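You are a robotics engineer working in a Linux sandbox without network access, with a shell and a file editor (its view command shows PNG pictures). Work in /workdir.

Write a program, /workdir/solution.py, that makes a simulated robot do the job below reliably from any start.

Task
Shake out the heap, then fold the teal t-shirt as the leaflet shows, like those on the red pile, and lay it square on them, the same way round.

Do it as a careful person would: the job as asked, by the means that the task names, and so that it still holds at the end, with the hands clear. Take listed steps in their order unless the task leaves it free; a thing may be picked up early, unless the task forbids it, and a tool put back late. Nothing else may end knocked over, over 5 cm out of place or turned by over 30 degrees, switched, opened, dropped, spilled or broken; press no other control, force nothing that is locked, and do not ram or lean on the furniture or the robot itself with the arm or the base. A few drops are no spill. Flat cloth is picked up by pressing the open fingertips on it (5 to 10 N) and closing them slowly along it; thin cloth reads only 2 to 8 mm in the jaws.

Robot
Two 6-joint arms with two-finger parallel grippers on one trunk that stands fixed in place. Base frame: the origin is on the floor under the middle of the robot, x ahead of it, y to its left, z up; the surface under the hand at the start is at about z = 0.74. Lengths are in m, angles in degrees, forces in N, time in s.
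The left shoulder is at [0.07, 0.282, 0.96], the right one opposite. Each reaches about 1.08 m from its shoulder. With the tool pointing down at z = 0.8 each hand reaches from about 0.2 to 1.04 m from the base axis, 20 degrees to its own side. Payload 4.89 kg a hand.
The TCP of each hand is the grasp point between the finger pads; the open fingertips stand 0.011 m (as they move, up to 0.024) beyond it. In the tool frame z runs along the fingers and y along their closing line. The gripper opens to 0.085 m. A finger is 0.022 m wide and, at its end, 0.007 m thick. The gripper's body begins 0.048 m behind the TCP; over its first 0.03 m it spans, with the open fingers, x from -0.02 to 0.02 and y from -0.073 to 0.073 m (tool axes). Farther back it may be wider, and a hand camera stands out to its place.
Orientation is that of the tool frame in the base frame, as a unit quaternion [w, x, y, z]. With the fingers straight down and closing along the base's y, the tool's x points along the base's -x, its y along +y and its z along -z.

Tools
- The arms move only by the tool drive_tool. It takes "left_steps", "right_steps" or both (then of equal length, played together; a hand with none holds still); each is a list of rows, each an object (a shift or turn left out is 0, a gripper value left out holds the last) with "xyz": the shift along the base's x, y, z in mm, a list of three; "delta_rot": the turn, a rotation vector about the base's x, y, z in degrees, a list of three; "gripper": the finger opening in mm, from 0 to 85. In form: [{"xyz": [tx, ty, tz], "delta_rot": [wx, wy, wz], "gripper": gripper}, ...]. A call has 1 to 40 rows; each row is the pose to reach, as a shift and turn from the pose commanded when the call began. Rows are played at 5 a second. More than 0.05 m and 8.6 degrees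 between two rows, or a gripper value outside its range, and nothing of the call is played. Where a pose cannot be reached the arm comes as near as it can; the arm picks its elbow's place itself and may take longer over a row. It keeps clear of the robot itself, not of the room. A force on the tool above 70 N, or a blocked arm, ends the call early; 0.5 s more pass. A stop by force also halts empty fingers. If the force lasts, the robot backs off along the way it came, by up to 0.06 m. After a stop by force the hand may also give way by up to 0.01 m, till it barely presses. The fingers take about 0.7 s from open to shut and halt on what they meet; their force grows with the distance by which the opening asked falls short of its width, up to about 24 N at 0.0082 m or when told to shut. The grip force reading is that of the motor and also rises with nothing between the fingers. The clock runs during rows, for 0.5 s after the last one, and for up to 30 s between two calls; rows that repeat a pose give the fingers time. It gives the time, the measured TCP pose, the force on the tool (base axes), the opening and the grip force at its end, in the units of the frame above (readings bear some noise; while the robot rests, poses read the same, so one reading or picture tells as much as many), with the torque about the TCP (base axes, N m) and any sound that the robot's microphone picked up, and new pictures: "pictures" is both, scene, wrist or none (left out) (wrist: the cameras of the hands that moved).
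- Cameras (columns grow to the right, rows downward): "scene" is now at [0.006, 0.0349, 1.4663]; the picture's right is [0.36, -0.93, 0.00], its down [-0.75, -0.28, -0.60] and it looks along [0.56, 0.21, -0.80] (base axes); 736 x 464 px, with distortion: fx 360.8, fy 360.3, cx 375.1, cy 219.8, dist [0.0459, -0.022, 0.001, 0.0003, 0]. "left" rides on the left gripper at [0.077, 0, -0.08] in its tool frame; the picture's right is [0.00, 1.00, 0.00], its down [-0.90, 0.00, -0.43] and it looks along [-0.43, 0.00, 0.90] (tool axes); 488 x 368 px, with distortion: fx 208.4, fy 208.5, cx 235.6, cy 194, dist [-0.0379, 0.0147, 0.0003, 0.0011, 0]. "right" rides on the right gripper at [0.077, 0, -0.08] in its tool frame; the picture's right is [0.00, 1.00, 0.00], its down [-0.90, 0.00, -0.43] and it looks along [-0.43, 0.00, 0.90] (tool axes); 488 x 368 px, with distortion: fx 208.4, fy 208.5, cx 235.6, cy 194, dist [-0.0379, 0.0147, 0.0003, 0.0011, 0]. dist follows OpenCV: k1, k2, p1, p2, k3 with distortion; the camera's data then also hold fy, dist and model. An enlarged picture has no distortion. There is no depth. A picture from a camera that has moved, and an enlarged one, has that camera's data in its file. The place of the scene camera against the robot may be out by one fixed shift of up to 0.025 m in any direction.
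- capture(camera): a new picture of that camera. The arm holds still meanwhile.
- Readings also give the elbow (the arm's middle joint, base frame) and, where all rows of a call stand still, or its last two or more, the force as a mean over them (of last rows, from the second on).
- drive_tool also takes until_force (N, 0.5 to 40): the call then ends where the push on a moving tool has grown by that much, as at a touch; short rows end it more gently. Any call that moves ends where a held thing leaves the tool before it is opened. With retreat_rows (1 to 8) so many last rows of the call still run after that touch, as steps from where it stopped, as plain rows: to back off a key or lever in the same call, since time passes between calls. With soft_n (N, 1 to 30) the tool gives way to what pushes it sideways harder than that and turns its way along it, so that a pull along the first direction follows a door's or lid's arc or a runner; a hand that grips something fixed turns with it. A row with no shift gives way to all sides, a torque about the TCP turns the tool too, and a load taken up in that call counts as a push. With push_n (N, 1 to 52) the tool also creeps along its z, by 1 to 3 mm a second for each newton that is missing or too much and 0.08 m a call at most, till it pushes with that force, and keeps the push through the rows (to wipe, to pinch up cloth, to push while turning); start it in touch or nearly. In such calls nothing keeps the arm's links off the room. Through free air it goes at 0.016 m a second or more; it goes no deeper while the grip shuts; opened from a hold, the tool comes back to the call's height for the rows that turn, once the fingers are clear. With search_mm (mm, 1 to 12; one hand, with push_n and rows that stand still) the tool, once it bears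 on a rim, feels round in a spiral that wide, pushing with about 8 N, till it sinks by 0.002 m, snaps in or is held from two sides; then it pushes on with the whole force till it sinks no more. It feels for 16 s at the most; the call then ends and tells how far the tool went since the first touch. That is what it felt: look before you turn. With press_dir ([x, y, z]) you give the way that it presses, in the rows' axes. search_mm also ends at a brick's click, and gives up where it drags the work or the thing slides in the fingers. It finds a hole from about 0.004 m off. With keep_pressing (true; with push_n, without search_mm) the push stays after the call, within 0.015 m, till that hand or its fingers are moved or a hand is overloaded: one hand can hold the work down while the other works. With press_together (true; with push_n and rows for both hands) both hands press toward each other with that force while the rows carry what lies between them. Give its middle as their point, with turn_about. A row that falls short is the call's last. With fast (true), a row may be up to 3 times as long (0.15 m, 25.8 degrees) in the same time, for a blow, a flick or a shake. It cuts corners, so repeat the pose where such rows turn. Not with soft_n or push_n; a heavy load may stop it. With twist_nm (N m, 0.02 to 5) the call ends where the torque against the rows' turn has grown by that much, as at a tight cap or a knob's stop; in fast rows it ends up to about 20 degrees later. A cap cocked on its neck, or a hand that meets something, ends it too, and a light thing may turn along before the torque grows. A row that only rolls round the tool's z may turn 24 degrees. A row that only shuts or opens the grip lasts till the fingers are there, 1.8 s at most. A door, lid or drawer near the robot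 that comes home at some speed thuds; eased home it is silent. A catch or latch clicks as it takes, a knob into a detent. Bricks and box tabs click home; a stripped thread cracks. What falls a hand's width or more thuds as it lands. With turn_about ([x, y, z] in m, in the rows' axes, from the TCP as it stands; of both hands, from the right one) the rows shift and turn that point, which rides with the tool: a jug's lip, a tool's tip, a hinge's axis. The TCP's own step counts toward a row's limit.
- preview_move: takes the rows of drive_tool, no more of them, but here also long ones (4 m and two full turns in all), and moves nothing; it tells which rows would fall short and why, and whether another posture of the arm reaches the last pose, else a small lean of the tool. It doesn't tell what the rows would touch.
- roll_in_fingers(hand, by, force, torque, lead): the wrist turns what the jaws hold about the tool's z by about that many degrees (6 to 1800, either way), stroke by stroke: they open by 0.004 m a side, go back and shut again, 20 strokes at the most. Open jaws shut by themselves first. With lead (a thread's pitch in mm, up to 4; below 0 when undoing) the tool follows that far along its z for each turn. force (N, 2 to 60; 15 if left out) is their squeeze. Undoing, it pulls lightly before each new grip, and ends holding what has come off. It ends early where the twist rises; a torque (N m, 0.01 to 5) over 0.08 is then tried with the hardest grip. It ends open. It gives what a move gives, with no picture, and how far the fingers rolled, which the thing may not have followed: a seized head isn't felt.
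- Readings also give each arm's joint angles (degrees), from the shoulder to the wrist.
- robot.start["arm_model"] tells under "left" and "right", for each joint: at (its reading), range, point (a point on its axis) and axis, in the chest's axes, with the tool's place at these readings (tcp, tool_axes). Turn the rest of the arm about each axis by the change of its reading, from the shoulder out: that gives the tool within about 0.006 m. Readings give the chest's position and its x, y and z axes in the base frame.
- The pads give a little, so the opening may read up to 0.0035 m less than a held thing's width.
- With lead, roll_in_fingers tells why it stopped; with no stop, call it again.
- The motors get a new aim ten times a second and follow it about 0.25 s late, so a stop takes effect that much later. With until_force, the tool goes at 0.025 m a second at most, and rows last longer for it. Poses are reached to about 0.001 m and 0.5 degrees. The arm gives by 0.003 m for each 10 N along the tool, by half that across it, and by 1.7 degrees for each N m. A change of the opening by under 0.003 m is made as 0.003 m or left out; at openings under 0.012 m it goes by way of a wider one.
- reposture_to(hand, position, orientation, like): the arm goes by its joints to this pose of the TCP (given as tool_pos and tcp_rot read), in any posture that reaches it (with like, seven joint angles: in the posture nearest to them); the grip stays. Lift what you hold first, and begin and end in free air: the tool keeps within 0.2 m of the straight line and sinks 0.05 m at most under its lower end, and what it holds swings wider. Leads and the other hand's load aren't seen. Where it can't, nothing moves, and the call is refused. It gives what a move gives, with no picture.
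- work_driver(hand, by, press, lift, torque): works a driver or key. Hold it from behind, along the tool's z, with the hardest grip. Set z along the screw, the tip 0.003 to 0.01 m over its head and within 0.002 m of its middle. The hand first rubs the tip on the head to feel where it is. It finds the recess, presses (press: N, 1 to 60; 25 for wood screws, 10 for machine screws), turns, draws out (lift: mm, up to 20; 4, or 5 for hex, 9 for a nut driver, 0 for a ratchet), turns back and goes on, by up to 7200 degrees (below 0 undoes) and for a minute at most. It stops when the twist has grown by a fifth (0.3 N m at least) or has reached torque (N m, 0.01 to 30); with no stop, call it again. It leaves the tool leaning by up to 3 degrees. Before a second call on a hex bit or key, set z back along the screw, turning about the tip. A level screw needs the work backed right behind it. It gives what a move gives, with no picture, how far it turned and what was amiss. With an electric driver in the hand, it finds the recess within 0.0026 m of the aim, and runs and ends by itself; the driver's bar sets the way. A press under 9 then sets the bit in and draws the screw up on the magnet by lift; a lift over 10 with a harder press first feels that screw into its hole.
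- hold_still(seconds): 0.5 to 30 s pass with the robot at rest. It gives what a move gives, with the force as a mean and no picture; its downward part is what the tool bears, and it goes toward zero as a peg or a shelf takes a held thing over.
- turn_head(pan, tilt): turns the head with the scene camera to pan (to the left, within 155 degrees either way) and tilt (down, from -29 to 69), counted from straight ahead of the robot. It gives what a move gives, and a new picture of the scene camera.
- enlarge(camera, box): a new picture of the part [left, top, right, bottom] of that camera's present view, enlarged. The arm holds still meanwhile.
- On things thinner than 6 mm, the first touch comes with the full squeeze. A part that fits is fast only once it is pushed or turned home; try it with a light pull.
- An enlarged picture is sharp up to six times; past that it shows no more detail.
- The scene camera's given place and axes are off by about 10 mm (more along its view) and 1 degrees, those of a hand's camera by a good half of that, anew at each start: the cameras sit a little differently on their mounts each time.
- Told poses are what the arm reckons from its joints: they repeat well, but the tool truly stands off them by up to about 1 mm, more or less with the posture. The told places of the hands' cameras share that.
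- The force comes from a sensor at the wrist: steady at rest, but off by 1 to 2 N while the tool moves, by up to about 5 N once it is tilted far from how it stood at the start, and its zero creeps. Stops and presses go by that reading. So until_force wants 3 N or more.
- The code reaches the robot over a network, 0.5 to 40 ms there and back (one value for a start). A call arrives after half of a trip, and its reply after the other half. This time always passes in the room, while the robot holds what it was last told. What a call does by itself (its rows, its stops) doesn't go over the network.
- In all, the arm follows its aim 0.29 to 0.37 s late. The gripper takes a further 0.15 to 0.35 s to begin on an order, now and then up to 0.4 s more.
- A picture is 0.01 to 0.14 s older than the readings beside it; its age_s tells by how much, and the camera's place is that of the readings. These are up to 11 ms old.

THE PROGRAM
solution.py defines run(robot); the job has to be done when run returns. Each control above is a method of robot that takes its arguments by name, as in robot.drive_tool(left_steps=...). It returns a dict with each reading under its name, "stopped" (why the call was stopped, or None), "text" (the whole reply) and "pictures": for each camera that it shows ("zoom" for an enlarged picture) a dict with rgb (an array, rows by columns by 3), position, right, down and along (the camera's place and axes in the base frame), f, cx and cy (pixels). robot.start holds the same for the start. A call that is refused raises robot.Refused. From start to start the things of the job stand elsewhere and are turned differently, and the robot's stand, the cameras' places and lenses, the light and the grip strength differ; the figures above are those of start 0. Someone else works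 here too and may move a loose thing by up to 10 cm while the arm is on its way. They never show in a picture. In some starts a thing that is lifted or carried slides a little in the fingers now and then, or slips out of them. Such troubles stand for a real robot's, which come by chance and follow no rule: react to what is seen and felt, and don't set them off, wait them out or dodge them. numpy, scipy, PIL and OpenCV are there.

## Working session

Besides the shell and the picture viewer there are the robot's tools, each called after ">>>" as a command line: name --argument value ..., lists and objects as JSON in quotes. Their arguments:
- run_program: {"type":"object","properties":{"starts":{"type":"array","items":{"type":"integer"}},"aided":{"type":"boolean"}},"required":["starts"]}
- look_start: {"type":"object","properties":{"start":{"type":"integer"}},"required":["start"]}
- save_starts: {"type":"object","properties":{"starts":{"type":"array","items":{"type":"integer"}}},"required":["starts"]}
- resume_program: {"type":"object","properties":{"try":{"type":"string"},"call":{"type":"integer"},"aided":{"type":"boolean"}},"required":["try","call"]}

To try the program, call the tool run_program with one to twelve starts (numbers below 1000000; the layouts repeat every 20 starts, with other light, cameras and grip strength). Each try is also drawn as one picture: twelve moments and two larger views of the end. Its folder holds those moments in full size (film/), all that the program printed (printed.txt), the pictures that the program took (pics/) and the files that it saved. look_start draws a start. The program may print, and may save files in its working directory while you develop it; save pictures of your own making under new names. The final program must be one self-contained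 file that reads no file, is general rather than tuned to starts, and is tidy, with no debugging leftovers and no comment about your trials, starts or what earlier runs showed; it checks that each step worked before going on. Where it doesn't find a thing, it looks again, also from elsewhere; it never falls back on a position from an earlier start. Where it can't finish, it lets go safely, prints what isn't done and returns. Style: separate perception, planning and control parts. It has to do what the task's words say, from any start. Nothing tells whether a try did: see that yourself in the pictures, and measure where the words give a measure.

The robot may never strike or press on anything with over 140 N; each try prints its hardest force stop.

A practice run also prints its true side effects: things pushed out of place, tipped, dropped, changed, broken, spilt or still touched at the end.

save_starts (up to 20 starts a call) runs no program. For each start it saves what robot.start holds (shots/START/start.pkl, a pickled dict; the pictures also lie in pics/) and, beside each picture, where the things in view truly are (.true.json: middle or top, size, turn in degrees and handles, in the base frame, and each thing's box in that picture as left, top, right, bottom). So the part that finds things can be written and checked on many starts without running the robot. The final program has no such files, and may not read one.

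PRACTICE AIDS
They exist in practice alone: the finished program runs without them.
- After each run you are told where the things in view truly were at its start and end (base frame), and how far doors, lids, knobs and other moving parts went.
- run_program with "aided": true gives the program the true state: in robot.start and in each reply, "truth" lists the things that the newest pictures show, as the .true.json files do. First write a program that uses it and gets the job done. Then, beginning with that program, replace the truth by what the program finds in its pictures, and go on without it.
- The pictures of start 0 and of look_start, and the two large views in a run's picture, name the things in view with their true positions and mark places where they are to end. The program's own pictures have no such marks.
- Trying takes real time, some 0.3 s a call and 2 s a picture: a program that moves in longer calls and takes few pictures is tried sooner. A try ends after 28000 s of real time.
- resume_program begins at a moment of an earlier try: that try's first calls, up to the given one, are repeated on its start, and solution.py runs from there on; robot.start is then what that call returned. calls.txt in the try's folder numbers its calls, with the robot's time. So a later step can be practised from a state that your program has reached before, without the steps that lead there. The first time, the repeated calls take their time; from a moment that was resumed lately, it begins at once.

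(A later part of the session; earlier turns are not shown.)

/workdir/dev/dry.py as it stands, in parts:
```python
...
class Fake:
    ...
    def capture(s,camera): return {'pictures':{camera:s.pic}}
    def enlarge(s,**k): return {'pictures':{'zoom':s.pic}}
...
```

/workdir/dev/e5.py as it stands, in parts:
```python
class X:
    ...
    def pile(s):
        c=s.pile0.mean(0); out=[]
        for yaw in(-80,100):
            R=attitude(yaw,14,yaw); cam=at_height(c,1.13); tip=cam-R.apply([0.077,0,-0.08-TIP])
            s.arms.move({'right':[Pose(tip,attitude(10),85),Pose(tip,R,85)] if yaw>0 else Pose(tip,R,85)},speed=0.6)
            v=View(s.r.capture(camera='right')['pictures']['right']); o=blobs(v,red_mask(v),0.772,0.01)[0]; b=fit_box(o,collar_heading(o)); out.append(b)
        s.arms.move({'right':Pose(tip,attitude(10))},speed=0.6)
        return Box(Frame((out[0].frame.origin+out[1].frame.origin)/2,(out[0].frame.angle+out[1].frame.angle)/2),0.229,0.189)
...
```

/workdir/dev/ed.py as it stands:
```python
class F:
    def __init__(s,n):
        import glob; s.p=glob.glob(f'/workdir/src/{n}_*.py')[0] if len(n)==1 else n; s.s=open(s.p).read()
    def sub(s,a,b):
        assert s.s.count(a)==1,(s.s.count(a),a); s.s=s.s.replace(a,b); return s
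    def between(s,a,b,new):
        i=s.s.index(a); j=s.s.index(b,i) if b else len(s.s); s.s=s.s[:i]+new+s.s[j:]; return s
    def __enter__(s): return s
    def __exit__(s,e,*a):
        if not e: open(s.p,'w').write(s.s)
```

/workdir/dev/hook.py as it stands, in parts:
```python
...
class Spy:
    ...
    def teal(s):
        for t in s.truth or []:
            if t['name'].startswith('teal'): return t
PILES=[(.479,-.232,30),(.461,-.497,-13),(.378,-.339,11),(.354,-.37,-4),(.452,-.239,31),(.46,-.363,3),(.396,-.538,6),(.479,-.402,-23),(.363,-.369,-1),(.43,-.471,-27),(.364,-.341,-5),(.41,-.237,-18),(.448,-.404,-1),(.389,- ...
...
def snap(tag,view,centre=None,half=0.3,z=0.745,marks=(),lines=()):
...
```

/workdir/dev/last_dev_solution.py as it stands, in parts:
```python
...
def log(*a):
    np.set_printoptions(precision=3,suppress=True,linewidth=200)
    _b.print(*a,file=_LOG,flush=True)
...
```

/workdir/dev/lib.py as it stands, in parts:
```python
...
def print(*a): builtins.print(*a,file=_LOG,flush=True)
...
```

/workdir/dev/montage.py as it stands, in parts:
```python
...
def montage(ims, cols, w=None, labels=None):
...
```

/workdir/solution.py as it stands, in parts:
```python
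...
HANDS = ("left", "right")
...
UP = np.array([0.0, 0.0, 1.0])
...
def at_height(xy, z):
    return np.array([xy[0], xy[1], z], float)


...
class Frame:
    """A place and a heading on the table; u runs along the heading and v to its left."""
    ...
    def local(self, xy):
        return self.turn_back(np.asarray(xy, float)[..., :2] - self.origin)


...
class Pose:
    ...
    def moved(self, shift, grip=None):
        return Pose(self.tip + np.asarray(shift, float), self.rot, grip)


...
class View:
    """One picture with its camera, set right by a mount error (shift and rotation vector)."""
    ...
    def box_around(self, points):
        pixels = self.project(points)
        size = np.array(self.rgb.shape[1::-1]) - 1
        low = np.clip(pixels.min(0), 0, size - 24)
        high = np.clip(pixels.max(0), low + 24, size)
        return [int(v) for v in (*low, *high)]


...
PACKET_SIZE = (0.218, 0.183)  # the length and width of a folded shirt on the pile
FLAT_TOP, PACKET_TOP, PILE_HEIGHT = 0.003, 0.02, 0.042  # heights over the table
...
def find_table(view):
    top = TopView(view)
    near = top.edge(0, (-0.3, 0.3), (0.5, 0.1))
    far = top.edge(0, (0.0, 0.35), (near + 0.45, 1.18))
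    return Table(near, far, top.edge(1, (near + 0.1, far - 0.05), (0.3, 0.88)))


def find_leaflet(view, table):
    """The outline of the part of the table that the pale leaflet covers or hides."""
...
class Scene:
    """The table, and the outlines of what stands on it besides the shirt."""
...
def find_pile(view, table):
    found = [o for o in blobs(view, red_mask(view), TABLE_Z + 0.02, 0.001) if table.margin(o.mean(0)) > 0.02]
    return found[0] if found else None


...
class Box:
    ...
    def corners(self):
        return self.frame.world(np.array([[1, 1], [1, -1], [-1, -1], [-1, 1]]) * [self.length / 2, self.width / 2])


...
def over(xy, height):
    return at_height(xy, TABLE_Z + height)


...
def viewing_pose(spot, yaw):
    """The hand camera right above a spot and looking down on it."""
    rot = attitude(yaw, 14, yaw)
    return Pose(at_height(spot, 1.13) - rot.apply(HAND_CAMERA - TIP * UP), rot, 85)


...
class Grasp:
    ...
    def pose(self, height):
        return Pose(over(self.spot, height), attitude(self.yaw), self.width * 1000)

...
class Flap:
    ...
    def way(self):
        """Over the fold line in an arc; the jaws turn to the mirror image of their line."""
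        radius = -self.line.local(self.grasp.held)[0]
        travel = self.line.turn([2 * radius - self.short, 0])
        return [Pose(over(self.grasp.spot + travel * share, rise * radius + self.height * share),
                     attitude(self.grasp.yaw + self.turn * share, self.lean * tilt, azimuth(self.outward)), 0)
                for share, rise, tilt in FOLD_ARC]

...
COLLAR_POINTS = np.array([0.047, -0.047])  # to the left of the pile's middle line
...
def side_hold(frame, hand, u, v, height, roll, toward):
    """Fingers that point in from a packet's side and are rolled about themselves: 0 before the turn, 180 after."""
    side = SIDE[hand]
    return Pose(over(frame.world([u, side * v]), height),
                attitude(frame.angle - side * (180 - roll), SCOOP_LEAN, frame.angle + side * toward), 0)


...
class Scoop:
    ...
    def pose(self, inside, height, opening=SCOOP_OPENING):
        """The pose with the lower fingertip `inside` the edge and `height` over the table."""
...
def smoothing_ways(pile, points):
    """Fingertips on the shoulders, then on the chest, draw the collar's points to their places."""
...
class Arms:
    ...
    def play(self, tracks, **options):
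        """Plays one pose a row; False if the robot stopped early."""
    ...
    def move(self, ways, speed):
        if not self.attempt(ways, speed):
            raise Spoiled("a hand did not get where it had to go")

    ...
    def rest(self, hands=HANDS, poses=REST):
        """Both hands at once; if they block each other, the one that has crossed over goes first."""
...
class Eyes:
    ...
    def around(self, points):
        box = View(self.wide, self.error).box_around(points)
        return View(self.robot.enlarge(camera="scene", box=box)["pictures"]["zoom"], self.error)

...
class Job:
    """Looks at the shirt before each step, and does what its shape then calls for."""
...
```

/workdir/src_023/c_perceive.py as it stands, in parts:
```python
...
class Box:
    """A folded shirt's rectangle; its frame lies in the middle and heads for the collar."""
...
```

```bash
cd /workdir && for d in runs/019_* runs/020_* runs/021_*; do echo $d; grep -h "ONPILE" $d/log.txt | cut -c1-260; done | head -130
```

```text
runs/019_start60
runs/019_start62
  ONPILE laid box [[-86.0, 189.0], [-57.0, -58.0], [78.0, -83.0], [87.0, 197.0]] neck [  8. 200.] hem [[71.0, 36.0], [36.0, -47.0]] top 0.838
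  ONPILE slipped box [[-86.0, 189.0], [-60.0, -58.0], [78.0, -70.0], [87.0, 197.0]] neck [  8. 200.] hem [[65.0, 36.0], [32.0, -40.0]] top 0.833
  ONPILE endhead box [[-86.0, 189.0], [-61.0, -57.0], [77.0, -69.0], [87.0, 197.0]] neck [  8. 200.] hem [[63.0, 38.0], [33.0, -37.0]] top 0.827
runs/019_start63
  ONPILE laid box [[-107.0, -84.0], [73.0, -92.0], [77.0, 92.0], [-101.0, 102.0]] neck [93. -7.] hem [[84.0, 47.0], [87.0, -43.0]] top 0.823
  ONPILE slipped box [[-107.0, -84.0], [73.0, -97.0], [80.0, 94.0], [-102.0, 101.0]] neck [92. -6.] hem [[82.0, 47.0], [87.0, -45.0]] top 0.819
  ONPILE endhead box [[-107.0, -84.0], [102.0, -73.0], [81.0, 93.0], [-102.0, 101.0]] neck [98. -5.] hem [[82.0, 48.0], [87.0, -46.0]] top 0.817
runs/019_start64
runs/019_start67
runs/019_start69
runs/019_start70
  ONPILE laid box [[-105.0, -87.0], [87.0, -84.0], [69.0, 101.0], [-111.0, 102.0]] neck [ 85. -14.] hem [[69.0, 36.0], [81.0, -48.0]] top 0.822
  ONPILE slipped box [[-105.0, -87.0], [74.0, -99.0], [74.0, 94.0], [-111.0, 102.0]] neck [ 81. -15.] hem [[70.0, 31.0], [80.0, -45.0]] top 0.818
  ONPILE endhead box [[-105.0, -87.0], [76.0, -101.0], [92.0, 85.0], [-111.0, 102.0]] neck [90. -5.] hem [[73.0, 32.0], [82.0, -47.0]] top 0.816
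runs/019_start71
runs/019_start75
runs/019_start78
  ONPILE laid box [[-74.0, -117.0], [56.0, -94.0], [66.0, 97.0], [-133.0, 65.0]] neck [-23. -98.] hem [[79.0, 29.0], [60.0, -48.0]] top 0.838
  ONPILE slipped box [[-75.0, -117.0], [61.0, -97.0], [79.0, 80.0], [-132.0, 66.0]] neck [-25. -99.] hem [[73.0, 8.0], [61.0, -45.0]] top 0.837
  ONPILE endhead box [[-73.0, -117.0], [62.0, -99.0], [79.0, 80.0], [-132.0, 66.0]] neck [-24. -99.] hem [[73.0, 8.0], [61.0, -46.0]] top 0.836
runs/019_start82
  ONPILE laid box [[-120.0, 76.0], [-87.0, -123.0], [64.0, -88.0], [68.0, 92.0]] neck [ -21. -111.] hem [[65.0, 36.0], [60.0, -53.0]] top 0.835
  ONPILE slipped box [[-120.0, 76.0], [-87.0, -124.0], [60.0, -92.0], [74.0, 89.0]] neck [ -24. -112.] hem [[65.0, 36.0], [58.0, -52.0]] top 0.834
  ONPILE endhead box [[-120.0, 76.0], [-87.0, -124.0], [77.0, -84.0], [74.0, 90.0]] neck [ -24. -112.] hem [[64.0, 38.0], [58.0, -54.0]] top 0.832
runs/019_start89
  ONPILE laid box [[-109.0, -127.0], [69.0, -102.0], [69.0, 95.0], [-136.0, 39.0]] neck [ -32. -119.] hem [[72.0, 62.0], [66.0, -64.0]] top 0.837
  ONPILE slipped box [[-109.0, -127.0], [73.0, -97.0], [76.0, 92.0], [-137.0, 40.0]] neck [ -33. -121.] hem [[74.0, 42.0], [63.0, -59.0]] top 0.834
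  ONPILE endhead box [[-110.0, -126.0], [76.0, -99.0], [76.0, 92.0], [-136.0, 41.0]] neck [ -34. -123.] hem [[75.0, 45.0], [61.0, -61.0]] top 0.831
runs/020_start100
  ONPILE laid box [[-97.0, 107.0], [-98.0, -90.0], [65.0, -78.0], [89.0, 63.0]] neck [ 66. -24.] hem [[66.0, 57.0], [73.0, -53.0]] top 0.858
  ONPILE slipped box [[-98.0, 108.0], [-98.0, -90.0], [70.0, -88.0], [65.0, 83.0]] neck [ 65. -23.] hem [[65.0, 56.0], [77.0, -53.0]] top 0.847
  ONPILE endhead box [[-99.0, 108.0], [-99.0, -89.0], [75.0, -85.0], [99.0, 58.0]] neck [ 81. -29.] hem [[66.0, 67.0], [78.0, -54.0]] top 0.823
runs/020_start102
runs/020_start104
  ONPILE laid box [[-106.0, 108.0], [-107.0, -93.0], [59.0, -97.0], [82.0, 92.0]] neck [ 67. -12.] hem [[76.0, 40.0], [77.0, -65.0]] top 0.82
  ONPILE slipped box [[-100.0, 107.0], [-108.0, -93.0], [63.0, -106.0], [87.0, 76.0]] neck [ 63. -18.] hem [[77.0, 20.0], [80.0, -66.0]] top 0.818
  ONPILE endhead box [[-102.0, 105.0], [-109.0, -94.0], [59.0, -112.0], [86.0, 85.0]] neck [84. -6.] hem [[79.0, 31.0], [81.0, -66.0]] top 0.817
runs/020_start107
  ONPILE laid box [[-107.0, -103.0], [98.0, -82.0], [103.0, 81.0], [-105.0, 96.0]] neck [95. -3.] hem [[79.0, 66.0], [72.0, -50.0]] top 0.817
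  ONPILE slipped box [[-108.0, -103.0], [96.0, -82.0], [104.0, 80.0], [-107.0, 97.0]] neck [95. -4.] hem [[78.0, 63.0], [72.0, -46.0]] top 0.816
  ONPILE endhead box [[-107.0, -103.0], [98.0, -83.0], [105.0, 83.0], [-108.0, 96.0]] neck [99. -6.] hem [[80.0, 62.0], [71.0, -41.0]] top 0.816
runs/020_start109
  ONPILE laid box [[-110.0, -87.0], [85.0, -79.0], [79.0, 97.0], [-107.0, 103.0]] neck [ 73. -14.] hem [[81.0, 58.0], [72.0, -46.0]] top 0.828
  ONPILE slipped box [[-111.0, -88.0], [87.0, -80.0], [83.0, 86.0], [-107.0, 103.0]] neck [ 75. -17.] hem [[82.0, 52.0], [72.0, -48.0]] top 0.824
  ONPILE endhead box [[-111.0, -88.0], [84.0, -97.0], [96.0, 85.0], [-107.0, 103.0]] neck [91. -3.] hem [[84.0, 58.0], [71.0, -53.0]] top 0.816
runs/020_start111
  ONPILE laid box [[-104.0, -106.0], [96.0, -79.0], [96.0, 80.0], [-99.0, 92.0]] neck [92. -3.] hem [[73.0, 63.0], [67.0, -45.0]] top 0.824
  ONPILE slipped box [[-105.0, -106.0], [101.0, -79.0], [67.0, 108.0], [-100.0, 92.0]] neck [95.  0.] hem [[70.0, 64.0], [63.0, -37.0]] top 0.82
  ONPILE endhead box [[-105.0, -106.0], [107.0, -88.0], [98.0, 83.0], [-100.0, 91.0]] neck [106.   1.] hem [[71.0, 65.0], [64.0, -38.0]] top 0.817
runs/020_start115
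runs/020_start118
  ONPILE laid box [[-89.0, -90.0], [85.0, -80.0], [75.0, 102.0], [-101.0, 109.0]] neck [85. -1.] hem [[76.0, 46.0], [76.0, -51.0]] top 0.828
  ONPILE slipped box [[-91.0, -90.0], [86.0, -79.0], [80.0, 100.0], [-102.0, 109.0]] neck [83.  0.] hem [[75.0, 47.0], [75.0, -44.0]] top 0.828
  ONPILE endhead box [[-93.0, -90.0], [81.0, -92.0], [94.0, 89.0], [-102.0, 109.0]] neck [87. -0.] hem [[76.0, 47.0], [75.0, -47.0]] top 0.827
runs/020_start120
  ONPILE laid box [[-174.0, 91.0], [-132.0, -50.0], [68.0, -90.0], [88.0, 81.0]] neck [19. 91.] hem [[81.0, 35.0], [56.0, -53.0]] top 0.834
  ONPILE slipped box [[-175.0, 92.0], [-162.0, -15.0], [69.0, -98.0], [93.0, 68.0]] neck [18. 88.] hem [[80.0, 22.0], [64.0, -52.0]] top 0.833
  ONPILE endhead box [[-175.0, 92.0], [-161.0, -16.0], [69.0, -99.0], [94.0, 67.0]] neck [16. 93.] hem [[80.0, 23.0], [64.0, -57.0]] top 0.827
runs/020_start127
  ONPILE laid box [[-102.0, -100.0], [93.0, -86.0], [103.0, 68.0], [-107.0, 99.0]] neck [86. -6.] hem [[62.0, 63.0], [61.0, -61.0]] top 0.825
  ONPILE slipped box [[-96.0, -108.0], [99.0, -86.0], [104.0, 70.0], [-107.0, 99.0]] neck [88. -5.] hem [[64.0, 63.0], [59.0, -61.0]] top 0.822
  ONPILE endhead box [[-96.0, -108.0], [99.0, -97.0], [104.0, 77.0], [-107.0, 99.0]] neck [94. -5.] hem [[64.0, 65.0], [59.0, -62.0]] top 0.82
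runs/020_start131
runs/020_start138
  ONPILE laid box [[-93.0, -94.0], [89.0, -74.0], [67.0, 105.0], [-98.0, 105.0]] neck [ 77. -12.] hem [[80.0, 53.0], [71.0, -79.0]] top 0.831
  ONPILE slipped box [[-97.0, -91.0], [70.0, -112.0], [80.0, 98.0], [-98.0, 105.0]] neck [ 73. -17.] hem [[78.0, 42.0], [70.0, -80.0]] top 0.827
  ONPILE endhead box [[-98.0, -90.0], [70.0, -115.0], [87.0, 96.0], [-98.0, 105.0]] neck [86. -5.] hem [[79.0, 47.0], [72.0, -84.0]] top 0.818
runs/021_start140
  ONPILE laid box [[-109.0, 80.0], [-108.0, -87.0], [68.0, -85.0], [101.0, 55.0]] neck [101.  14.] hem [[74.0, 4.0], [76.0, -41.0]] top 0.836
  ONPILE slipped box [[-109.0, 80.0], [-108.0, -87.0], [96.0, -54.0], [66.0, 93.0]] neck [101.  15.] hem [[73.0, 6.0], [73.0, -24.0]] top 0.833
  ONPILE endhead box [[-109.0, 80.0], [-108.0, -87.0], [103.0, -68.0], [106.0, 71.0]] neck [104.   6.] hem [[73.0, 6.0], [72.0, -26.0]] top 0.815
runs/021_start142
  ONPILE laid box [[-96.0, 97.0], [-97.0, -90.0], [90.0, -74.0], [96.0, 64.0]] neck [ 82. -12.] hem [[71.0, 28.0], [71.0, -52.0]] top 0.825
  ONPILE slipped box [[-96.0, 97.0], [-98.0, -91.0], [93.0, -76.0], [98.0, 60.0]] neck [ 83. -17.] hem [[73.0, 21.0], [71.0, -52.0]] top 0.824
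  ONPILE endhead box [[-96.0, 97.0], [-98.0, -91.0], [84.0, -95.0], [108.0, 68.0]] neck [101.  -3.] hem [[75.0, 25.0], [69.0, -59.0]] top 0.821
runs/021_start144
  ONPILE laid box [[-106.0, 87.0], [-101.0, -89.0], [96.0, -59.0], [79.0, 67.0]] neck [56.  2.] hem [[66.0, 26.0], [70.0, -39.0]] top 0.861
  ONPILE slipped box [[-106.0, 87.0], [-102.0, -89.0], [99.0, -61.0], [106.0, 58.0]] neck [ 99. -16.] hem [[67.0, 22.0], [71.0, -42.0]] top 0.824
  ONPILE endhead box [[-106.0, 87.0], [-102.0, -89.0], [101.0, -89.0], [110.0, 76.0]] neck [110.  -4.] hem [[68.0, 23.0], [71.0, -46.0]] top 0.824
runs/021_start147
runs/021_start149
  ONPILE laid box [[-108.0, -84.0], [84.0, -80.0], [97.0, 76.0], [-107.0, 104.0]] neck [80. -3.] hem [[60.0, 15.0], [51.0, -68.0]] top 0.825
  ONPILE slipped box [[-108.0, -84.0], [86.0, -84.0], [98.0, 73.0], [-108.0, 105.0]] neck [80. -3.] hem [[60.0, 14.0], [50.0, -67.0]] top 0.825
  ONPILE endhead box [[-109.0, -84.0], [88.0, -90.0], [105.0, 70.0], [-108.0, 104.0]] neck [88. -7.] hem [[60.0, 15.0], [49.0, -68.0]] top 0.819
runs/021_start151
  ONPILE laid box [[-103.0, -97.0], [94.0, -73.0], [96.0, 68.0], [-102.0, 90.0]] neck [ 76. -16.] hem [[60.0, 21.0], [73.0, -26.0]] top 0.828
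  ONPILE slipped box [[-103.0, -97.0], [101.0, -71.0], [98.0, 74.0], [-103.0, 90.0]] neck [ 72. -10.] hem [[59.0, 24.0], [71.0, -21.0]] top 0.824
  ONPILE endhead box [[-103.0, -97.0], [105.0, -82.0], [95.0, 84.0], [-103.0, 90.0]] neck [83. -4.] hem [[58.0, 25.0], [73.0, -20.0]] top 0.817
runs/021_start155
  ONPILE laid box [[-105.0, -82.0], [104.0, -60.0], [104.0, 70.0], [-101.0, 102.0]] neck [61.  6.] hem [[68.0, 22.0], [64.0, -60.0]] top 0.831
  ONPILE slipped box [[-107.0, -82.0], [102.0, -62.0], [111.0, 63.0], [-102.0, 102.0]] neck [62.  5.] hem [[69.0, 22.0], [64.0, -54.0]] top 0.829
  ONPILE endhead box [[-107.0, -82.0], [103.0, -64.0], [113.0, 64.0], [-102.0, 101.0]] neck [65.  5.] hem [[69.0, 23.0], [64.0, -54.0]] top 0.823
runs/021_start158
  ONPILE laid box [[-99.0, -98.0], [95.0, -61.0], [96.0, 71.0], [-93.0, 89.0]] neck [ 81. -12.] hem [[70.0, 19.0], [65.0, -41.0]] top 0.831
  ONPILE slipped box [[-100.0, -95.0], [72.0, -86.0], [100.0, 64.0], [-94.0, 89.0]] neck [ 80. -12.] hem [[67.0, 16.0], [65.0, -36.0]] top 0.828
  ONPILE endhead box [[-102.0, -97.0], [111.0, -70.0], [106.0, 76.0], [-94.0, 89.0]] neck [103.   1.] hem [[68.0, 20.0], [65.0, -40.0]] top 0.823
runs/021_start160
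  ONPILE laid box [[-104.0, 90.0], [-106.0, -97.0], [101.0, -69.0], [99.0, 66.0]] neck [ 64. -22.] hem [[64.0, 46.0], [79.0, -39.0]] top 0.828
  ONPILE slipped box [[-104.0, 90.0], [-107.0, -97.0], [106.0, -69.0], [99.0, 64.0]] neck [ 66. -23.] hem [[63.0, 43.0], [79.0, -42.0]] top 0.824
  ONPILE endhead box [[-104.0, 90.0], [-107.0, -97.0], [108.0, -77.0], [102.0, 66.0]] neck [ 69. -19.] hem [[65.0, 44.0], [79.0, -46.0]] top 0.815
runs/021_start162
runs/021_start164
  ONPILE laid box [[-90.0, 91.0], [-101.0, -96.0], [101.0, -75.0], [98.0, 70.0]] neck [ 90. -14.] hem [[76.0, 50.0], [74.0, -37.0]] top 0.825
  ONPILE slipped box [[-90.0, 91.0], [-102.0, -95.0], [105.0, -72.0], [108.0, 59.0]] neck [ 90. -15.] hem [[74.0, 43.0], [72.0, -36.0]] top 0.825
  ONPILE endhead box [[-90.0, 91.0], [-102.0, -95.0], [104.0, -87.0], [106.0, 76.0]] neck [102.  -3.] hem [[75.0, 46.0], [72.0, -37.0]] top 0.821
runs/021_start171
```

```bash
cd /workdir && python dev/t15.py 023 >/dev/null
```

```text
(no output)
```

View /workdir/v/a.png

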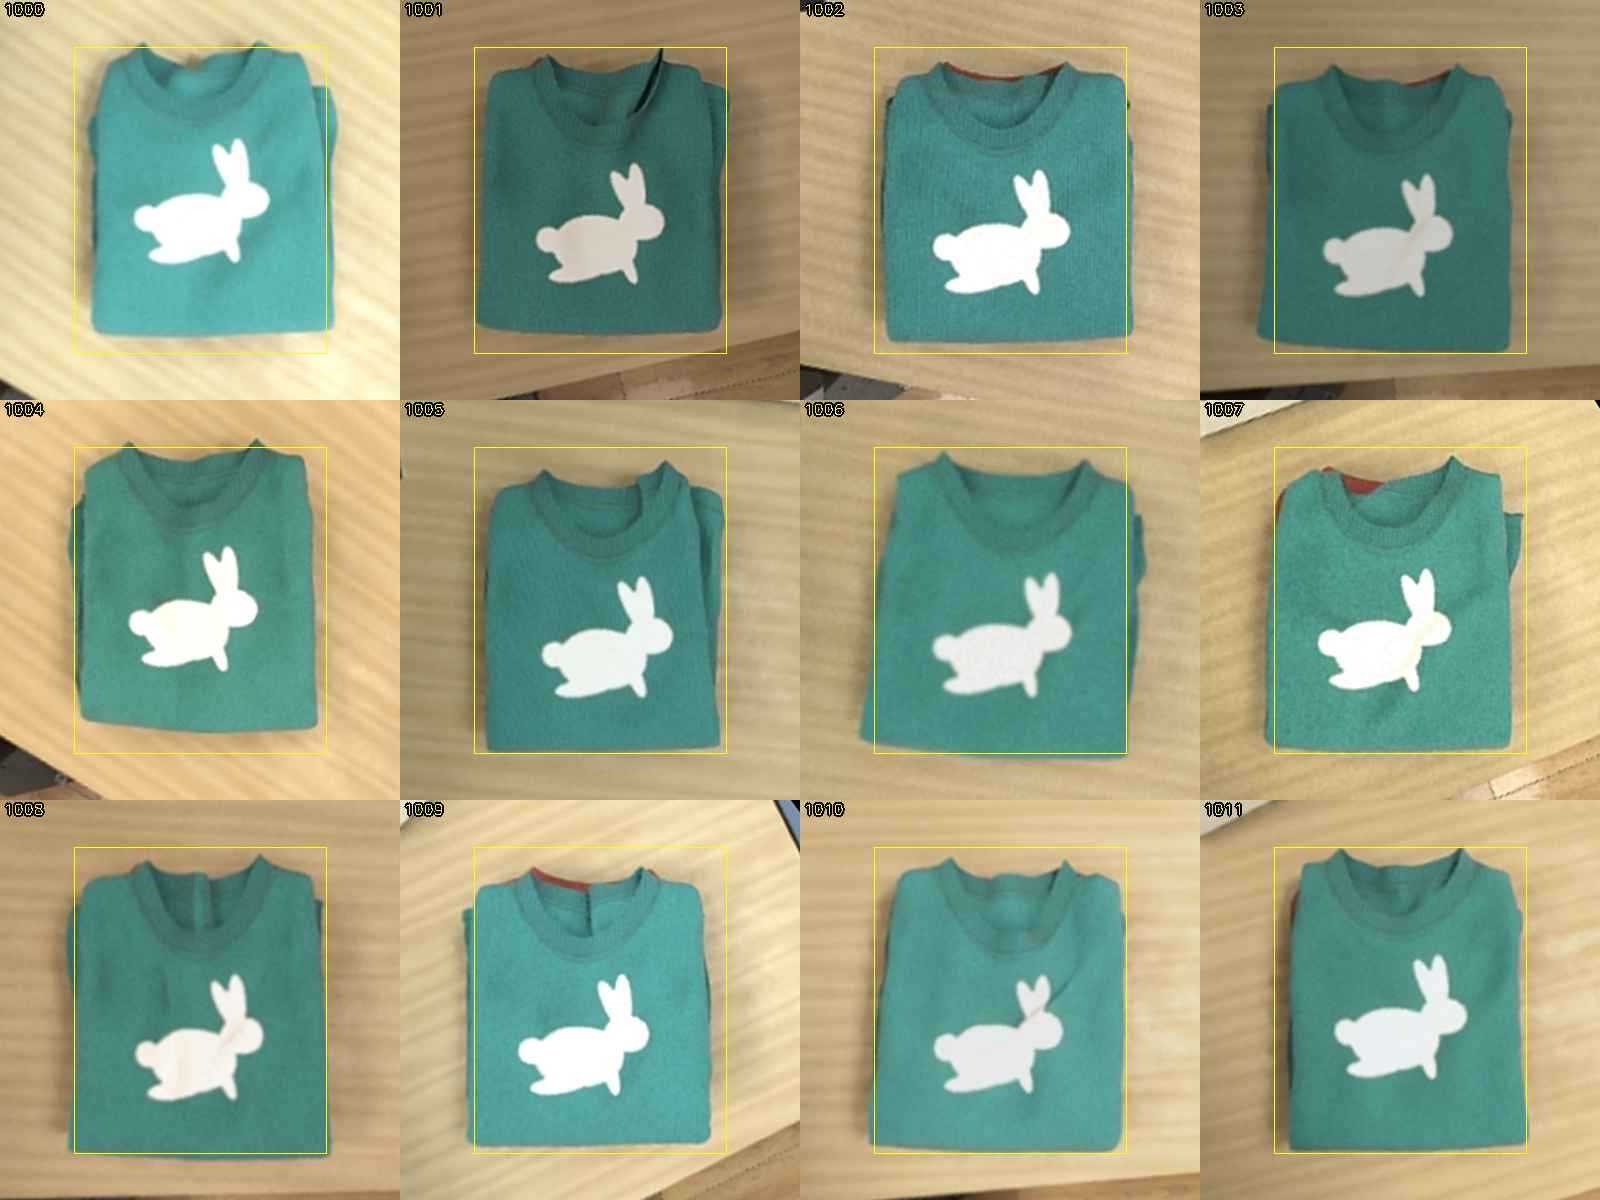

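```bash
cd /workdir && python - <<'E'
import cv2,glob,numpy as np,sys
sys.path.insert(0,'dev'); from montage import montage
fs=sorted(glob.glob('runs/021_*/s*_endhead.jpg'))
ims=[cv2.imread(f) for f in fs]
cv2.imwrite('v/a.png',montage(ims,3,520,[f[14:17] for f in fs]))
E
for s in 140 142 144 149 151 155 158 160 164; do echo $s; grep -E "TRUE|^> (fold_hem|swing_round|scoop_up|stroke_hem|fold_side)" runs/021_start$s/log.txt | sed -E 's/.*top ([0-9.]+) open.*/\1/' | tr '\n' ' ' | cut -c1-900 | rev | cut -c1-420 | rev; echo; done
```

```text
140

142

144

149

151

155

158

160

164
bash: rev: command not found
bash: rev: command not found
bash: rev: command not found
bash: rev: command not found
bash: rev: command not found
bash: rev: command not found
bash: rev: command not found
bash: rev: command not found
bash: rev: command not found
bash: rev: command not found
bash: rev: command not found
bash: rev: command not found
bash: rev: command not found
bash: rev: command not found
bash: rev: command not found
bash: rev: command not found
bash: rev: command not found
bash: rev: command not found
```

View /workdir/v/a.png

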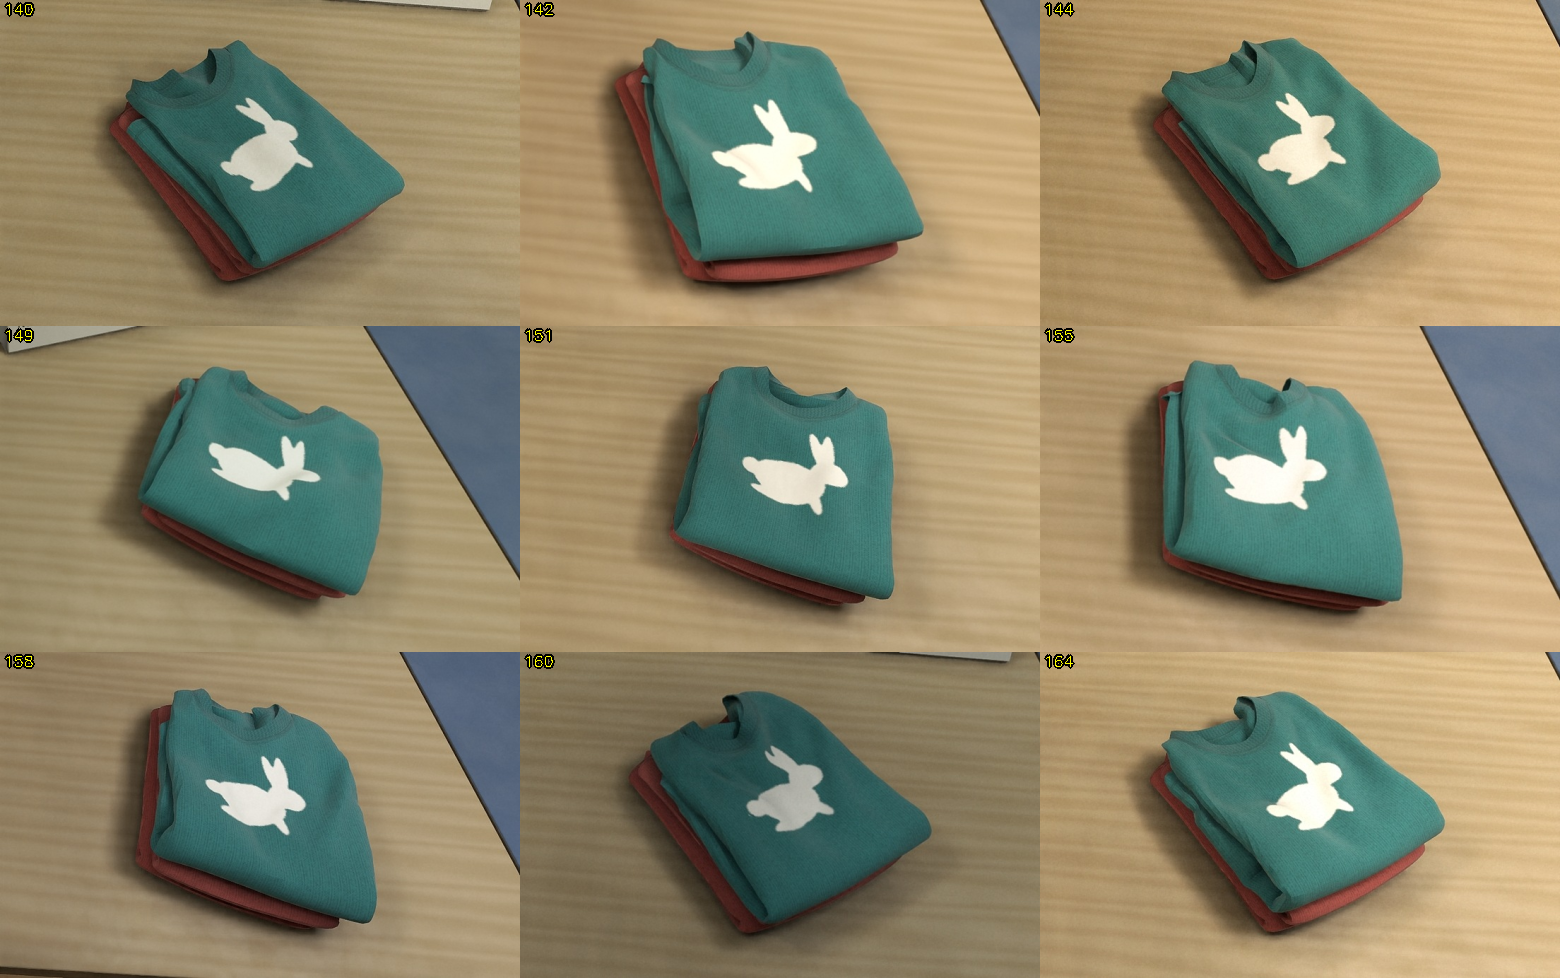

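```bash
cd /workdir && python - <<'E'
import re,glob
for d in sorted(glob.glob('runs/021_*'))+sorted(glob.glob('runs/020_*')):
    out=[];last=None
    for l in open(d+'/log.txt'):
        m=re.search(r'TRUE.* top ([\d.]+) open',l)
        if m: last=m[1]
        if l.startswith('> ') and l.split()[1] in('fold_side','fold_hem','swing_round','scoop_up','stroke_hem','inspect','draw_right'): out.append('%s %s'%(last,l.split()[1]))
        if l.startswith('   Box(') and 'crease' in l: out.append('(pk %.3fx%.3f)'%tuple(float(x) for x in re.findall(r'(?:length|width)=np.float64\(([^)]*)\)',l)))
    print(d[5:],' | '.join(out[-11:]))
E
cat dev/vis.py dev/montage.py
```

```text
021_start140 0.766 fold_side | 0.766 draw_right | 0.765 fold_side | 0.767 fold_hem | 0.767 stroke_hem | (pk 0.239x0.171) | 0.779 swing_round | (pk 0.245x0.168) | (pk 0.245x0.168) | 0.776 scoop_up | 0.815 inspect
021_start142 0.774 fold_side | 0.772 fold_hem | 0.772 stroke_hem | (pk 0.246x0.177) | 0.782 stroke_hem | (pk 0.239x0.180) | 0.782 swing_round | (pk 0.244x0.179) | (pk 0.244x0.179) | 0.782 scoop_up | 0.821 inspect
021_start144 0.771 fold_side | 0.771 fold_hem | 0.771 stroke_hem | (pk 0.248x0.173) | 0.782 stroke_hem | (pk 0.247x0.174) | 0.782 swing_round | (pk 0.253x0.173) | (pk 0.253x0.172) | 0.782 scoop_up | 0.824 inspect
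021_start147 0.758 fold_side | 0.768 fold_side
021_start149 0.763 fold_side | 0.77 fold_side | 0.779 fold_hem | 0.779 stroke_hem | (pk 0.239x0.185) | 0.782 swing_round | (pk 0.244x0.185) | (pk 0.244x0.185) | 0.781 scoop_up | 0.819 inspect
021_start151 0.766 fold_side | 0.769 fold_hem | 0.769 stroke_hem | (pk 0.246x0.175) | 0.778 stroke_hem | (pk 0.245x0.175) | 0.778 swing_round | (pk 0.251x0.174) | (pk 0.251x0.174) | 0.777 scoop_up | 0.817 inspect
021_start155 0.777 fold_side | 0.777 fold_hem | 0.777 stroke_hem | (pk 0.250x0.179) | 0.779 stroke_hem | (pk 0.249x0.180) | 0.78 swing_round | (pk 0.252x0.181) | (pk 0.253x0.181) | 0.778 scoop_up | 0.823 inspect
021_start158 0.76 fold_side | 0.767 fold_side | 0.779 fold_hem | 0.779 stroke_hem | (pk 0.246x0.181) | 0.778 swing_round | (pk 0.252x0.180) | (pk 0.251x0.180) | 0.776 scoop_up | 0.823 inspect
021_start160 0.767 fold_side | 0.767 draw_right | 0.767 fold_side | 0.776 fold_hem | 0.776 stroke_hem | (pk 0.248x0.179) | 0.775 swing_round | (pk 0.253x0.179) | (pk 0.253x0.179) | 0.774 scoop_up | 0.815 inspect
021_start162 
021_start164 0.763 fold_side | 0.763 draw_right | 0.762 fold_side | 0.769 fold_hem | 0.769 stroke_hem | (pk 0.247x0.188) | 0.779 swing_round | (pk 0.250x0.187) | (pk 0.250x0.187) | 0.779 scoop_up | 0.821 inspect
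021_start171 
020_start100 0.78 stroke_hem | (pk 0.241x0.187) | 0.778 stroke_hem | (pk 0.237x0.189) | 0.777 stroke_hem | (pk 0.212x0.189) | 0.776 swing_round | (pk 0.244x0.185) | (pk 0.245x0.185) | 0.781 scoop_up | 0.823 inspect
020_start102 0.765 fold_side | 0.772 fold_side | 0.777 fold_hem | 0.777 stroke_hem | (pk 0.249x0.191) | 0.78 stroke_hem | (pk 0.247x0.193) | 0.78 stroke_hem | (pk 0.245x0.193) | 0.78 swing_round | (pk 0.250x0.192)
020_start104 0.769 fold_side | 0.769 draw_right | 0.767 fold_side | 0.769 fold_hem | 0.769 stroke_hem | (pk 0.226x0.191) | 0.778 swing_round | (pk 0.228x0.192) | (pk 0.228x0.192) | 0.777 scoop_up | 0.817 inspect
020_start107 0.769 fold_side | 0.769 draw_right | 0.769 fold_side | 0.774 fold_hem | 0.774 stroke_hem | (pk 0.245x0.195) | 0.776 swing_round | (pk 0.246x0.196) | (pk 0.246x0.196) | 0.775 scoop_up | 0.816 inspect
020_start109 0.77 stroke_hem | (pk 0.239x0.188) | 0.775 swing_round | (pk 0.244x0.186) | 0.776 stroke_hem | (pk 0.237x0.187) | 0.776 swing_round | (pk 0.240x0.188) | (pk 0.241x0.188) | 0.774 scoop_up | 0.816 inspect
020_start111 0.773 stroke_hem | (pk 0.248x0.195) | 0.774 stroke_hem | (pk 0.247x0.195) | 0.773 swing_round | (pk 0.251x0.193) | 0.778 stroke_hem | (pk 0.251x0.193) | (pk 0.251x0.193) | 0.777 scoop_up | 0.817 inspect
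020_start115 0.772 fold_side | 0.776 fold_side | 0.776 draw_right | 0.776 fold_side
020_start118 0.766 fold_side | 0.778 fold_side | 0.775 fold_hem | 0.775 stroke_hem | (pk 0.232x0.193) | 0.789 swing_round | (pk 0.238x0.192) | (pk 0.238x0.192) | 0.787 scoop_up | 0.827 inspect
020_start120 0.78 stroke_hem | (pk 0.241x0.182) | 0.778 swing_round | (pk 0.244x0.183) | 0.777 stroke_hem | (pk 0.237x0.185) | 0.777 swing_round | (pk 0.238x0.185) | (pk 0.238x0.185) | 0.777 scoop_up | 0.827 inspect
020_start127 0.774 stroke_hem | (pk 0.255x0.185) | 0.787 stroke_hem | (pk 0.249x0.189) | 0.783 swing_round | (pk 0.254x0.192) | 0.784 stroke_hem | (pk 0.253x0.193) | (pk 0.254x0.193) | 0.783 scoop_up | 0.82 inspect
020_start131 0.759 fold_side
020_start138 (pk 0.245x0.194) | 0.783 stroke_hem | (pk 0.239x0.190) | 0.778 swing_round | (pk 0.241x0.193) | 0.779 stroke_hem | (pk 0.235x0.193) | 0.778 swing_round | (pk 0.239x0.193) | 0.78 scoop_up | 0.818 inspect
import json, numpy as np, cv2
def load(path):
    d=json.load(open(path.replace('.png','.json'))); d={k:(np.array(v,float) if isinstance(v,list) else v) for k,v in d.items()}
    d['rgb']=cv2.imread(path)[...,::-1].copy(); return d
def project(pic,P):
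    d=np.asarray(P,float)-pic['position']; z=d@pic['along']; x=d@pic['right']/z; y=d@pic['down']/z
    k=pic.get('dist')
    if k is not None:
        r2=x*x+y*y; s=1+k[0]*r2+k[1]*r2*r2+k[4]*r2**3
        x,y=x*s+2*k[2]*x*y+k[3]*(r2+2*x*x),y*s+k[2]*(r2+2*y*y)+2*k[3]*x*y
    return np.stack([pic['cx']+pic['f']*x,pic['cy']+pic.get('fy',pic['f'])*y],-1)
def ortho(pic,x0,x1,y0,y1,z=0.743,res=0.001):
    X,Y=np.meshgrid(np.arange(x1,x0,-res),np.arange(y1,y0,-res),indexing='ij')
    uv=project(pic,np.stack([X,Y,np.full_like(X,z)],-1)).astype(np.float32)
    return cv2.remap(pic['rgb'],uv[...,0],uv[...,1],cv2.INTER_CUBIC)
import cv2, numpy as np
def montage(ims, cols, w=None, labels=None):
    out=[]
    w=w or ims[0].shape[1]
    h=max(int(round(i.shape[0]*w/i.shape[1])) for i in ims)
    for k,i in enumerate(ims):
        if i.ndim==2: i=cv2.cvtColor(i.astype(np.uint8),cv2.COLOR_GRAY2BGR)
        hh=int(round(i.shape[0]*w/i.shape[1]))
        t=np.zeros((h,w,3),np.uint8); t[:hh]=cv2.resize(i,(w,hh),interpolation=cv2.INTER_AREA if w<i.shape[1] else cv2.INTER_CUBIC)
        if labels: 
            cv2.putText(t,str(labels[k]),(3,14),0,0.5,(0,0,0),3);cv2.putText(t,str(labels[k]),(3,14),0,0.5,(0,255,255),1)
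        out.append(t)
    while len(out)%cols: out.append(np.zeros_like(out[0]))
    return np.vstack([np.hstack(out[r:r+cols]) for r in range(0,len(out),cols)])
if __name__=='__main__':
    import sys,os
    o,cols,w=sys.argv[1],int(sys.argv[2]),int(sys.argv[3])
    fs=sys.argv[4:]
    cv2.imwrite(o,montage([cv2.imread(f) for f in fs],cols,w,[os.path.basename(f)[:-4] for f in fs]))
```

```bash
cd /workdir && cp solution.py /workdir/final_023.py && for s in 1001 1003 1005 1008; do echo == $s; awk '/preview_move/{p=1} p' runs/023_start$s/calls.txt | tr '\n' ';' | cut -c1-700; echo; done; nproc; free -g | head -2; cat runs/023_start1001/pics/000_right.json
```

```text
== 1001
72 115.4 s preview_move;73 119.9 s drive_tool;74 122.5 s drive_tool;75 123.8 s drive_tool;76 126.5 s drive_tool;77 128.5 s drive_tool;78 133.6 s drive_tool;79 136.8 s drive_tool;80 139.4 s drive_tool;81 139.4 s capture;82 142.2 s drive_tool;83 142.2 s capture;84 144.1 s drive_tool;85 148.3 s drive_tool;86 153.6 s drive_tool;87 156.9 s drive_tool;88 158.7 s drive_tool;89 158.7 s capture;90 161.4 s drive_tool;91 161.4 s capture;92 163.3 s drive_tool;93 166.4 s drive_tool;94 172.4 s drive_tool;95 175.6 s drive_tool;96 178.2 s drive_tool;97 178.2 s capture;98 181.9 s drive_tool;99 181.9 s capture;100 183.9 s drive_tool;101 187.2 s drive_tool;102 192.3 s drive_tool;103 195.5 s drive_tool;104 198.

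== 1003
72 112.5 s preview_move;73 112.6 s preview_move;74 117.2 s drive_tool;75 120.0 s drive_tool;76 121.3 s drive_tool;77 124.0 s drive_tool;78 125.5 s drive_tool;79 130.6 s drive_tool;80 133.8 s drive_tool;81 135.5 s drive_tool;82 135.5 s capture;83 138.6 s drive_tool;84 138.6 s capture;85 140.7 s drive_tool;86 143.4 s drive_tool;87 148.5 s drive_tool;88 151.7 s drive_tool;89 153.5 s drive_tool;90 153.6 s capture;91 156.3 s drive_tool;92 156.3 s capture;93 158.4 s drive_tool;

== 1005
76 118.2 s preview_move;77 122.5 s drive_tool;78 125.2 s drive_tool;79 126.7 s drive_tool;80 129.3 s drive_tool;81 130.6 s drive_tool;82 135.7 s drive_tool;83 138.8 s drive_tool;84 141.4 s drive_tool;85 141.4 s capture;86 144.1 s drive_tool;87 144.2 s capture;88 146.1 s drive_tool;89 148.9 s drive_tool;90 154.0 s drive_tool;91 157.1 s drive_tool;92 159.7 s drive_tool;93 159.7 s capture;94 162.4 s drive_tool;95 162.4 s capture;96 164.3 s drive_tool;

== 1008
72 104.8 s preview_move;73 109.3 s drive_tool;74 112.0 s drive_tool;75 113.7 s drive_tool;76 116.3 s drive_tool;77 117.6 s drive_tool;78 122.7 s drive_tool;79 125.8 s drive_tool;80 128.3 s drive_tool;81 128.3 s capture;82 131.0 s drive_tool;83 131.0 s capture;84 133.1 s drive_tool;85 135.8 s drive_tool;86 141.1 s drive_tool;87 144.2 s drive_tool;88 145.9 s drive_tool;89 145.9 s capture;90 148.6 s drive_tool;91 148.6 s capture;92 150.4 s drive_tool;

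2
               total        used        free      shared  buff/cache   available
Mem:               3           0           3           0           0           3
{"position": [0.4434, -0.3143, 1.0832], "right": [-0.0018, 1.0, -0.0001], "down": [0.9021, 0.0017, 0.4317], "along": [0.4317, 0.0006, -0.9021], "f": 208.4, "cx": 235.6, "cy": 194.0, "fy": 208.5, "dist": [-0.0379, 0.0147, 0.0003, 0.0011, 0], "model": "radial", "age_s": 0.054}
```

```bash
cd /workdir && cat > dev/x_base.py <<'E'

# ---- development only: experiments on the pile
def truth_now(job,tag):
    job.arms.robot.capture(camera='scene'); t=job.arms.robot.teal()
    F=job.pile.frame
    log('STATE',tag,'top',t['top_z'],'box',(F.local(np.array(t['corners']))*1000).round().tolist(),'neck',(F.local(np.array(t['neck']))*1000).round(),'%.3f'%t['neck'][2],'hem',(F.local(np.array(t['own_corners'][:2]))*1000).round().tolist(),'centre',(F.local(np.array(t['centre']))*1000).round(),t['centre'][2])
    print('STATE',tag,'top',t['top_z'],'box',(F.local(np.array(t['corners']))*1000).round().tolist(),'neck',(F.local(np.array(t['neck']))*1000).round(),'cz',t['centre'][2])
def stereo(job,tag,frame=None,z=0.80):
    import pickle
    F=frame or job.pile.frame; pics=[]
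    for d in ((0,0),(0.05,0),(0,0.05)):
        job.arms.move({'right':viewing_pose(F.origin+np.array(d)-0.017,-80)},0.6)
        job.arms.play({'right':[job.arms.pose('right')]})
        if not pics: wide=job.arms.robot.capture(camera='right')['pictures']['right']; p0=job.arms.pose('right').tip
        w=dict(wide,position=np.array(wide['position'])+job.arms.pose('right').tip-p0)
        box=View(w).box_around([at_height(c,z) for c in Box(F,.28,.25).corners()])
        pics.append(job.arms.robot.enlarge(camera='right',box=box)['pictures']['zoom'])
    pickle.dump((pics,F.origin,F.angle),open(f'st_{tag}.pkl','wb'))
def oblique(job,tag):
    snap(tag,job.eyes.around([over(c,z) for c in replace(job.pile,length=.27,width=.24).corners() for z in(0.03,0.06)]))
def begin(robot):
    robot=Spy(robot); job=Job(robot)
    job.arms.rest()
    job.eyes.wide=robot.capture(camera='scene')['pictures']['scene']
    view=View(job.eyes.wide); table=find_table(view)
    job.scene=Scene(table,find_leaflet(view,table),find_pile(view,table)); job.arms.obstacles=job.scene.obstacles
    red=max((t for t in robot.truth if 'red' in t['name']),key=lambda t:t['centre'][2])
    job.pile=Box(Frame(np.array(red['centre'][:2]),red['yaw']+90),*PACKET_SIZE); log(red)
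    return job
def run(robot):
    try: experiment(begin(robot))
    except Exception:
        import traceback; print(traceback.format_exc())
E
cat > dev/x1.py <<'E'
def old_smooth(job,points):
    ways = smoothing_ways(job.pile, points)
    job.arms.move({hand: [way[0].moved(0.04 * UP, 0), way[0]] for hand, way in ways.items()}, 0.4)
    job.arms.move(ways, 0.1); job.arms.rest()
def pat(job,spots,low=0.012):
    F=job.pile.frame
    for u,v in spots:
        P=lambda h:{hand:side_hold(F,hand,u,v,PILE_HEIGHT+h,180,90) for hand in HANDS}
        job.arms.move(P(0.06),0.4); job.arms.move(P(low),0.08); log('  pat',u,v,job.arms.reading['left_ft_force'],job.arms.reading['right_ft_force'])
        job.arms.move(P(0.06),0.1)
    job.arms.rest()
def experiment(job):
    truth_now(job,'laid'); oblique(job,'laid'); stereo(job,'0laid'); job.arms.rest()
    old_smooth(job,0.7*COLLAR_POINTS)
    truth_now(job,'smoothed'); oblique(job,'smoothed'); stereo(job,'1smoothed'); job.arms.rest()
    pat(job,[(u,0.07) for u in(-0.09,-0.05,-0.01,0.03,0.07)],0.010)
    truth_now(job,'patted'); oblique(job,'patted'); stereo(job,'2patted'); job.arms.rest()
E
cat > dev/xb.sh <<'E'
cd /workdir; cat src/[a-z]_*.py dev/hook.py dev/x_base.py $1 > solution.py; python -m py_compile solution.py
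E
sh dev/xb.sh dev/x1.py
```

```text
(no output)
```

>>> resume_program --try "023_start1001" --call 76 --aided true

```text
start 1001: the program ran to its end; ended at 129 s after 2 calls; force stops 0; side effects: none; picture: runs/024_start1001/film.png
truly, at the start (base frame, m): teal t-shirt middle [0.553, -0.088, 0.742], its own corners (two of the hem, then the upper outer ends) [[0.322, -0.255, 0.742], [0.321, 0.078, 0.742], [0.667, 0.165, 0.743], [0.669, -0.34, 0.743]], the middle of its top edge [0.756, -0.087, 0.742], 100% lying open; folded red t-shirt middle [0.461, -0.497, 0.771], turned -103.0 degrees; folded red t-shirt middle [0.471, -0.498, 0.75], turned -106.0 degrees; t-shirt leaflet middle [0.868, -0.47, 0.873], turned -83.0 degrees
truly, at the end (base frame, m): teal t-shirt middle [0.445, -0.496, 0.795], its own corners (two of the hem, then the upper outer ends) [[0.535, -0.499, 0.79], [0.536, -0.548, 0.794], [0.478, -0.444, 0.792], [0.457, -0.546, 0.803]], the middle of its top edge [0.525, -0.541, 0.802], 25% lying open
Traceback (most recent call last):
  File "solution.py", line 1779, in run
    try: experiment(begin(robot))
                    ~~~~~^^^^^^^
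  File "solution.py", line 1775, in begin
    red=max((t for t in robot.truth if 'red' in t['name']),key=lambda t:t['centre'][2])
ValueError: max() iterable argument is empty
```

```bash
cd /workdir && python - <<'E'
import sys; sys.path.insert(0,'dev')
from ed import F
with F('dev/x_base.py') as f:
    f.between("    red=max(","    return job","    x,y,a=PILES[LAYOUT]; job.pile=Box(Frame(np.array([x,y]),a),*PACKET_SIZE)\n")
    f.sub("find_pile(view,table)); job","Box(Frame(np.array(PILES[LAYOUT][:2]),PILES[LAYOUT][2]),*PACKET_SIZE).corners()); job")
E
cat > dev/xb.sh <<'E'
cd /workdir; (cat src/[a-z]_*.py dev/hook.py dev/x_base.py $1; echo "LAYOUT=$2") > solution.py; python -m py_compile solution.py
E
sh dev/xb.sh dev/x1.py 1
```

```text
(no output)
```

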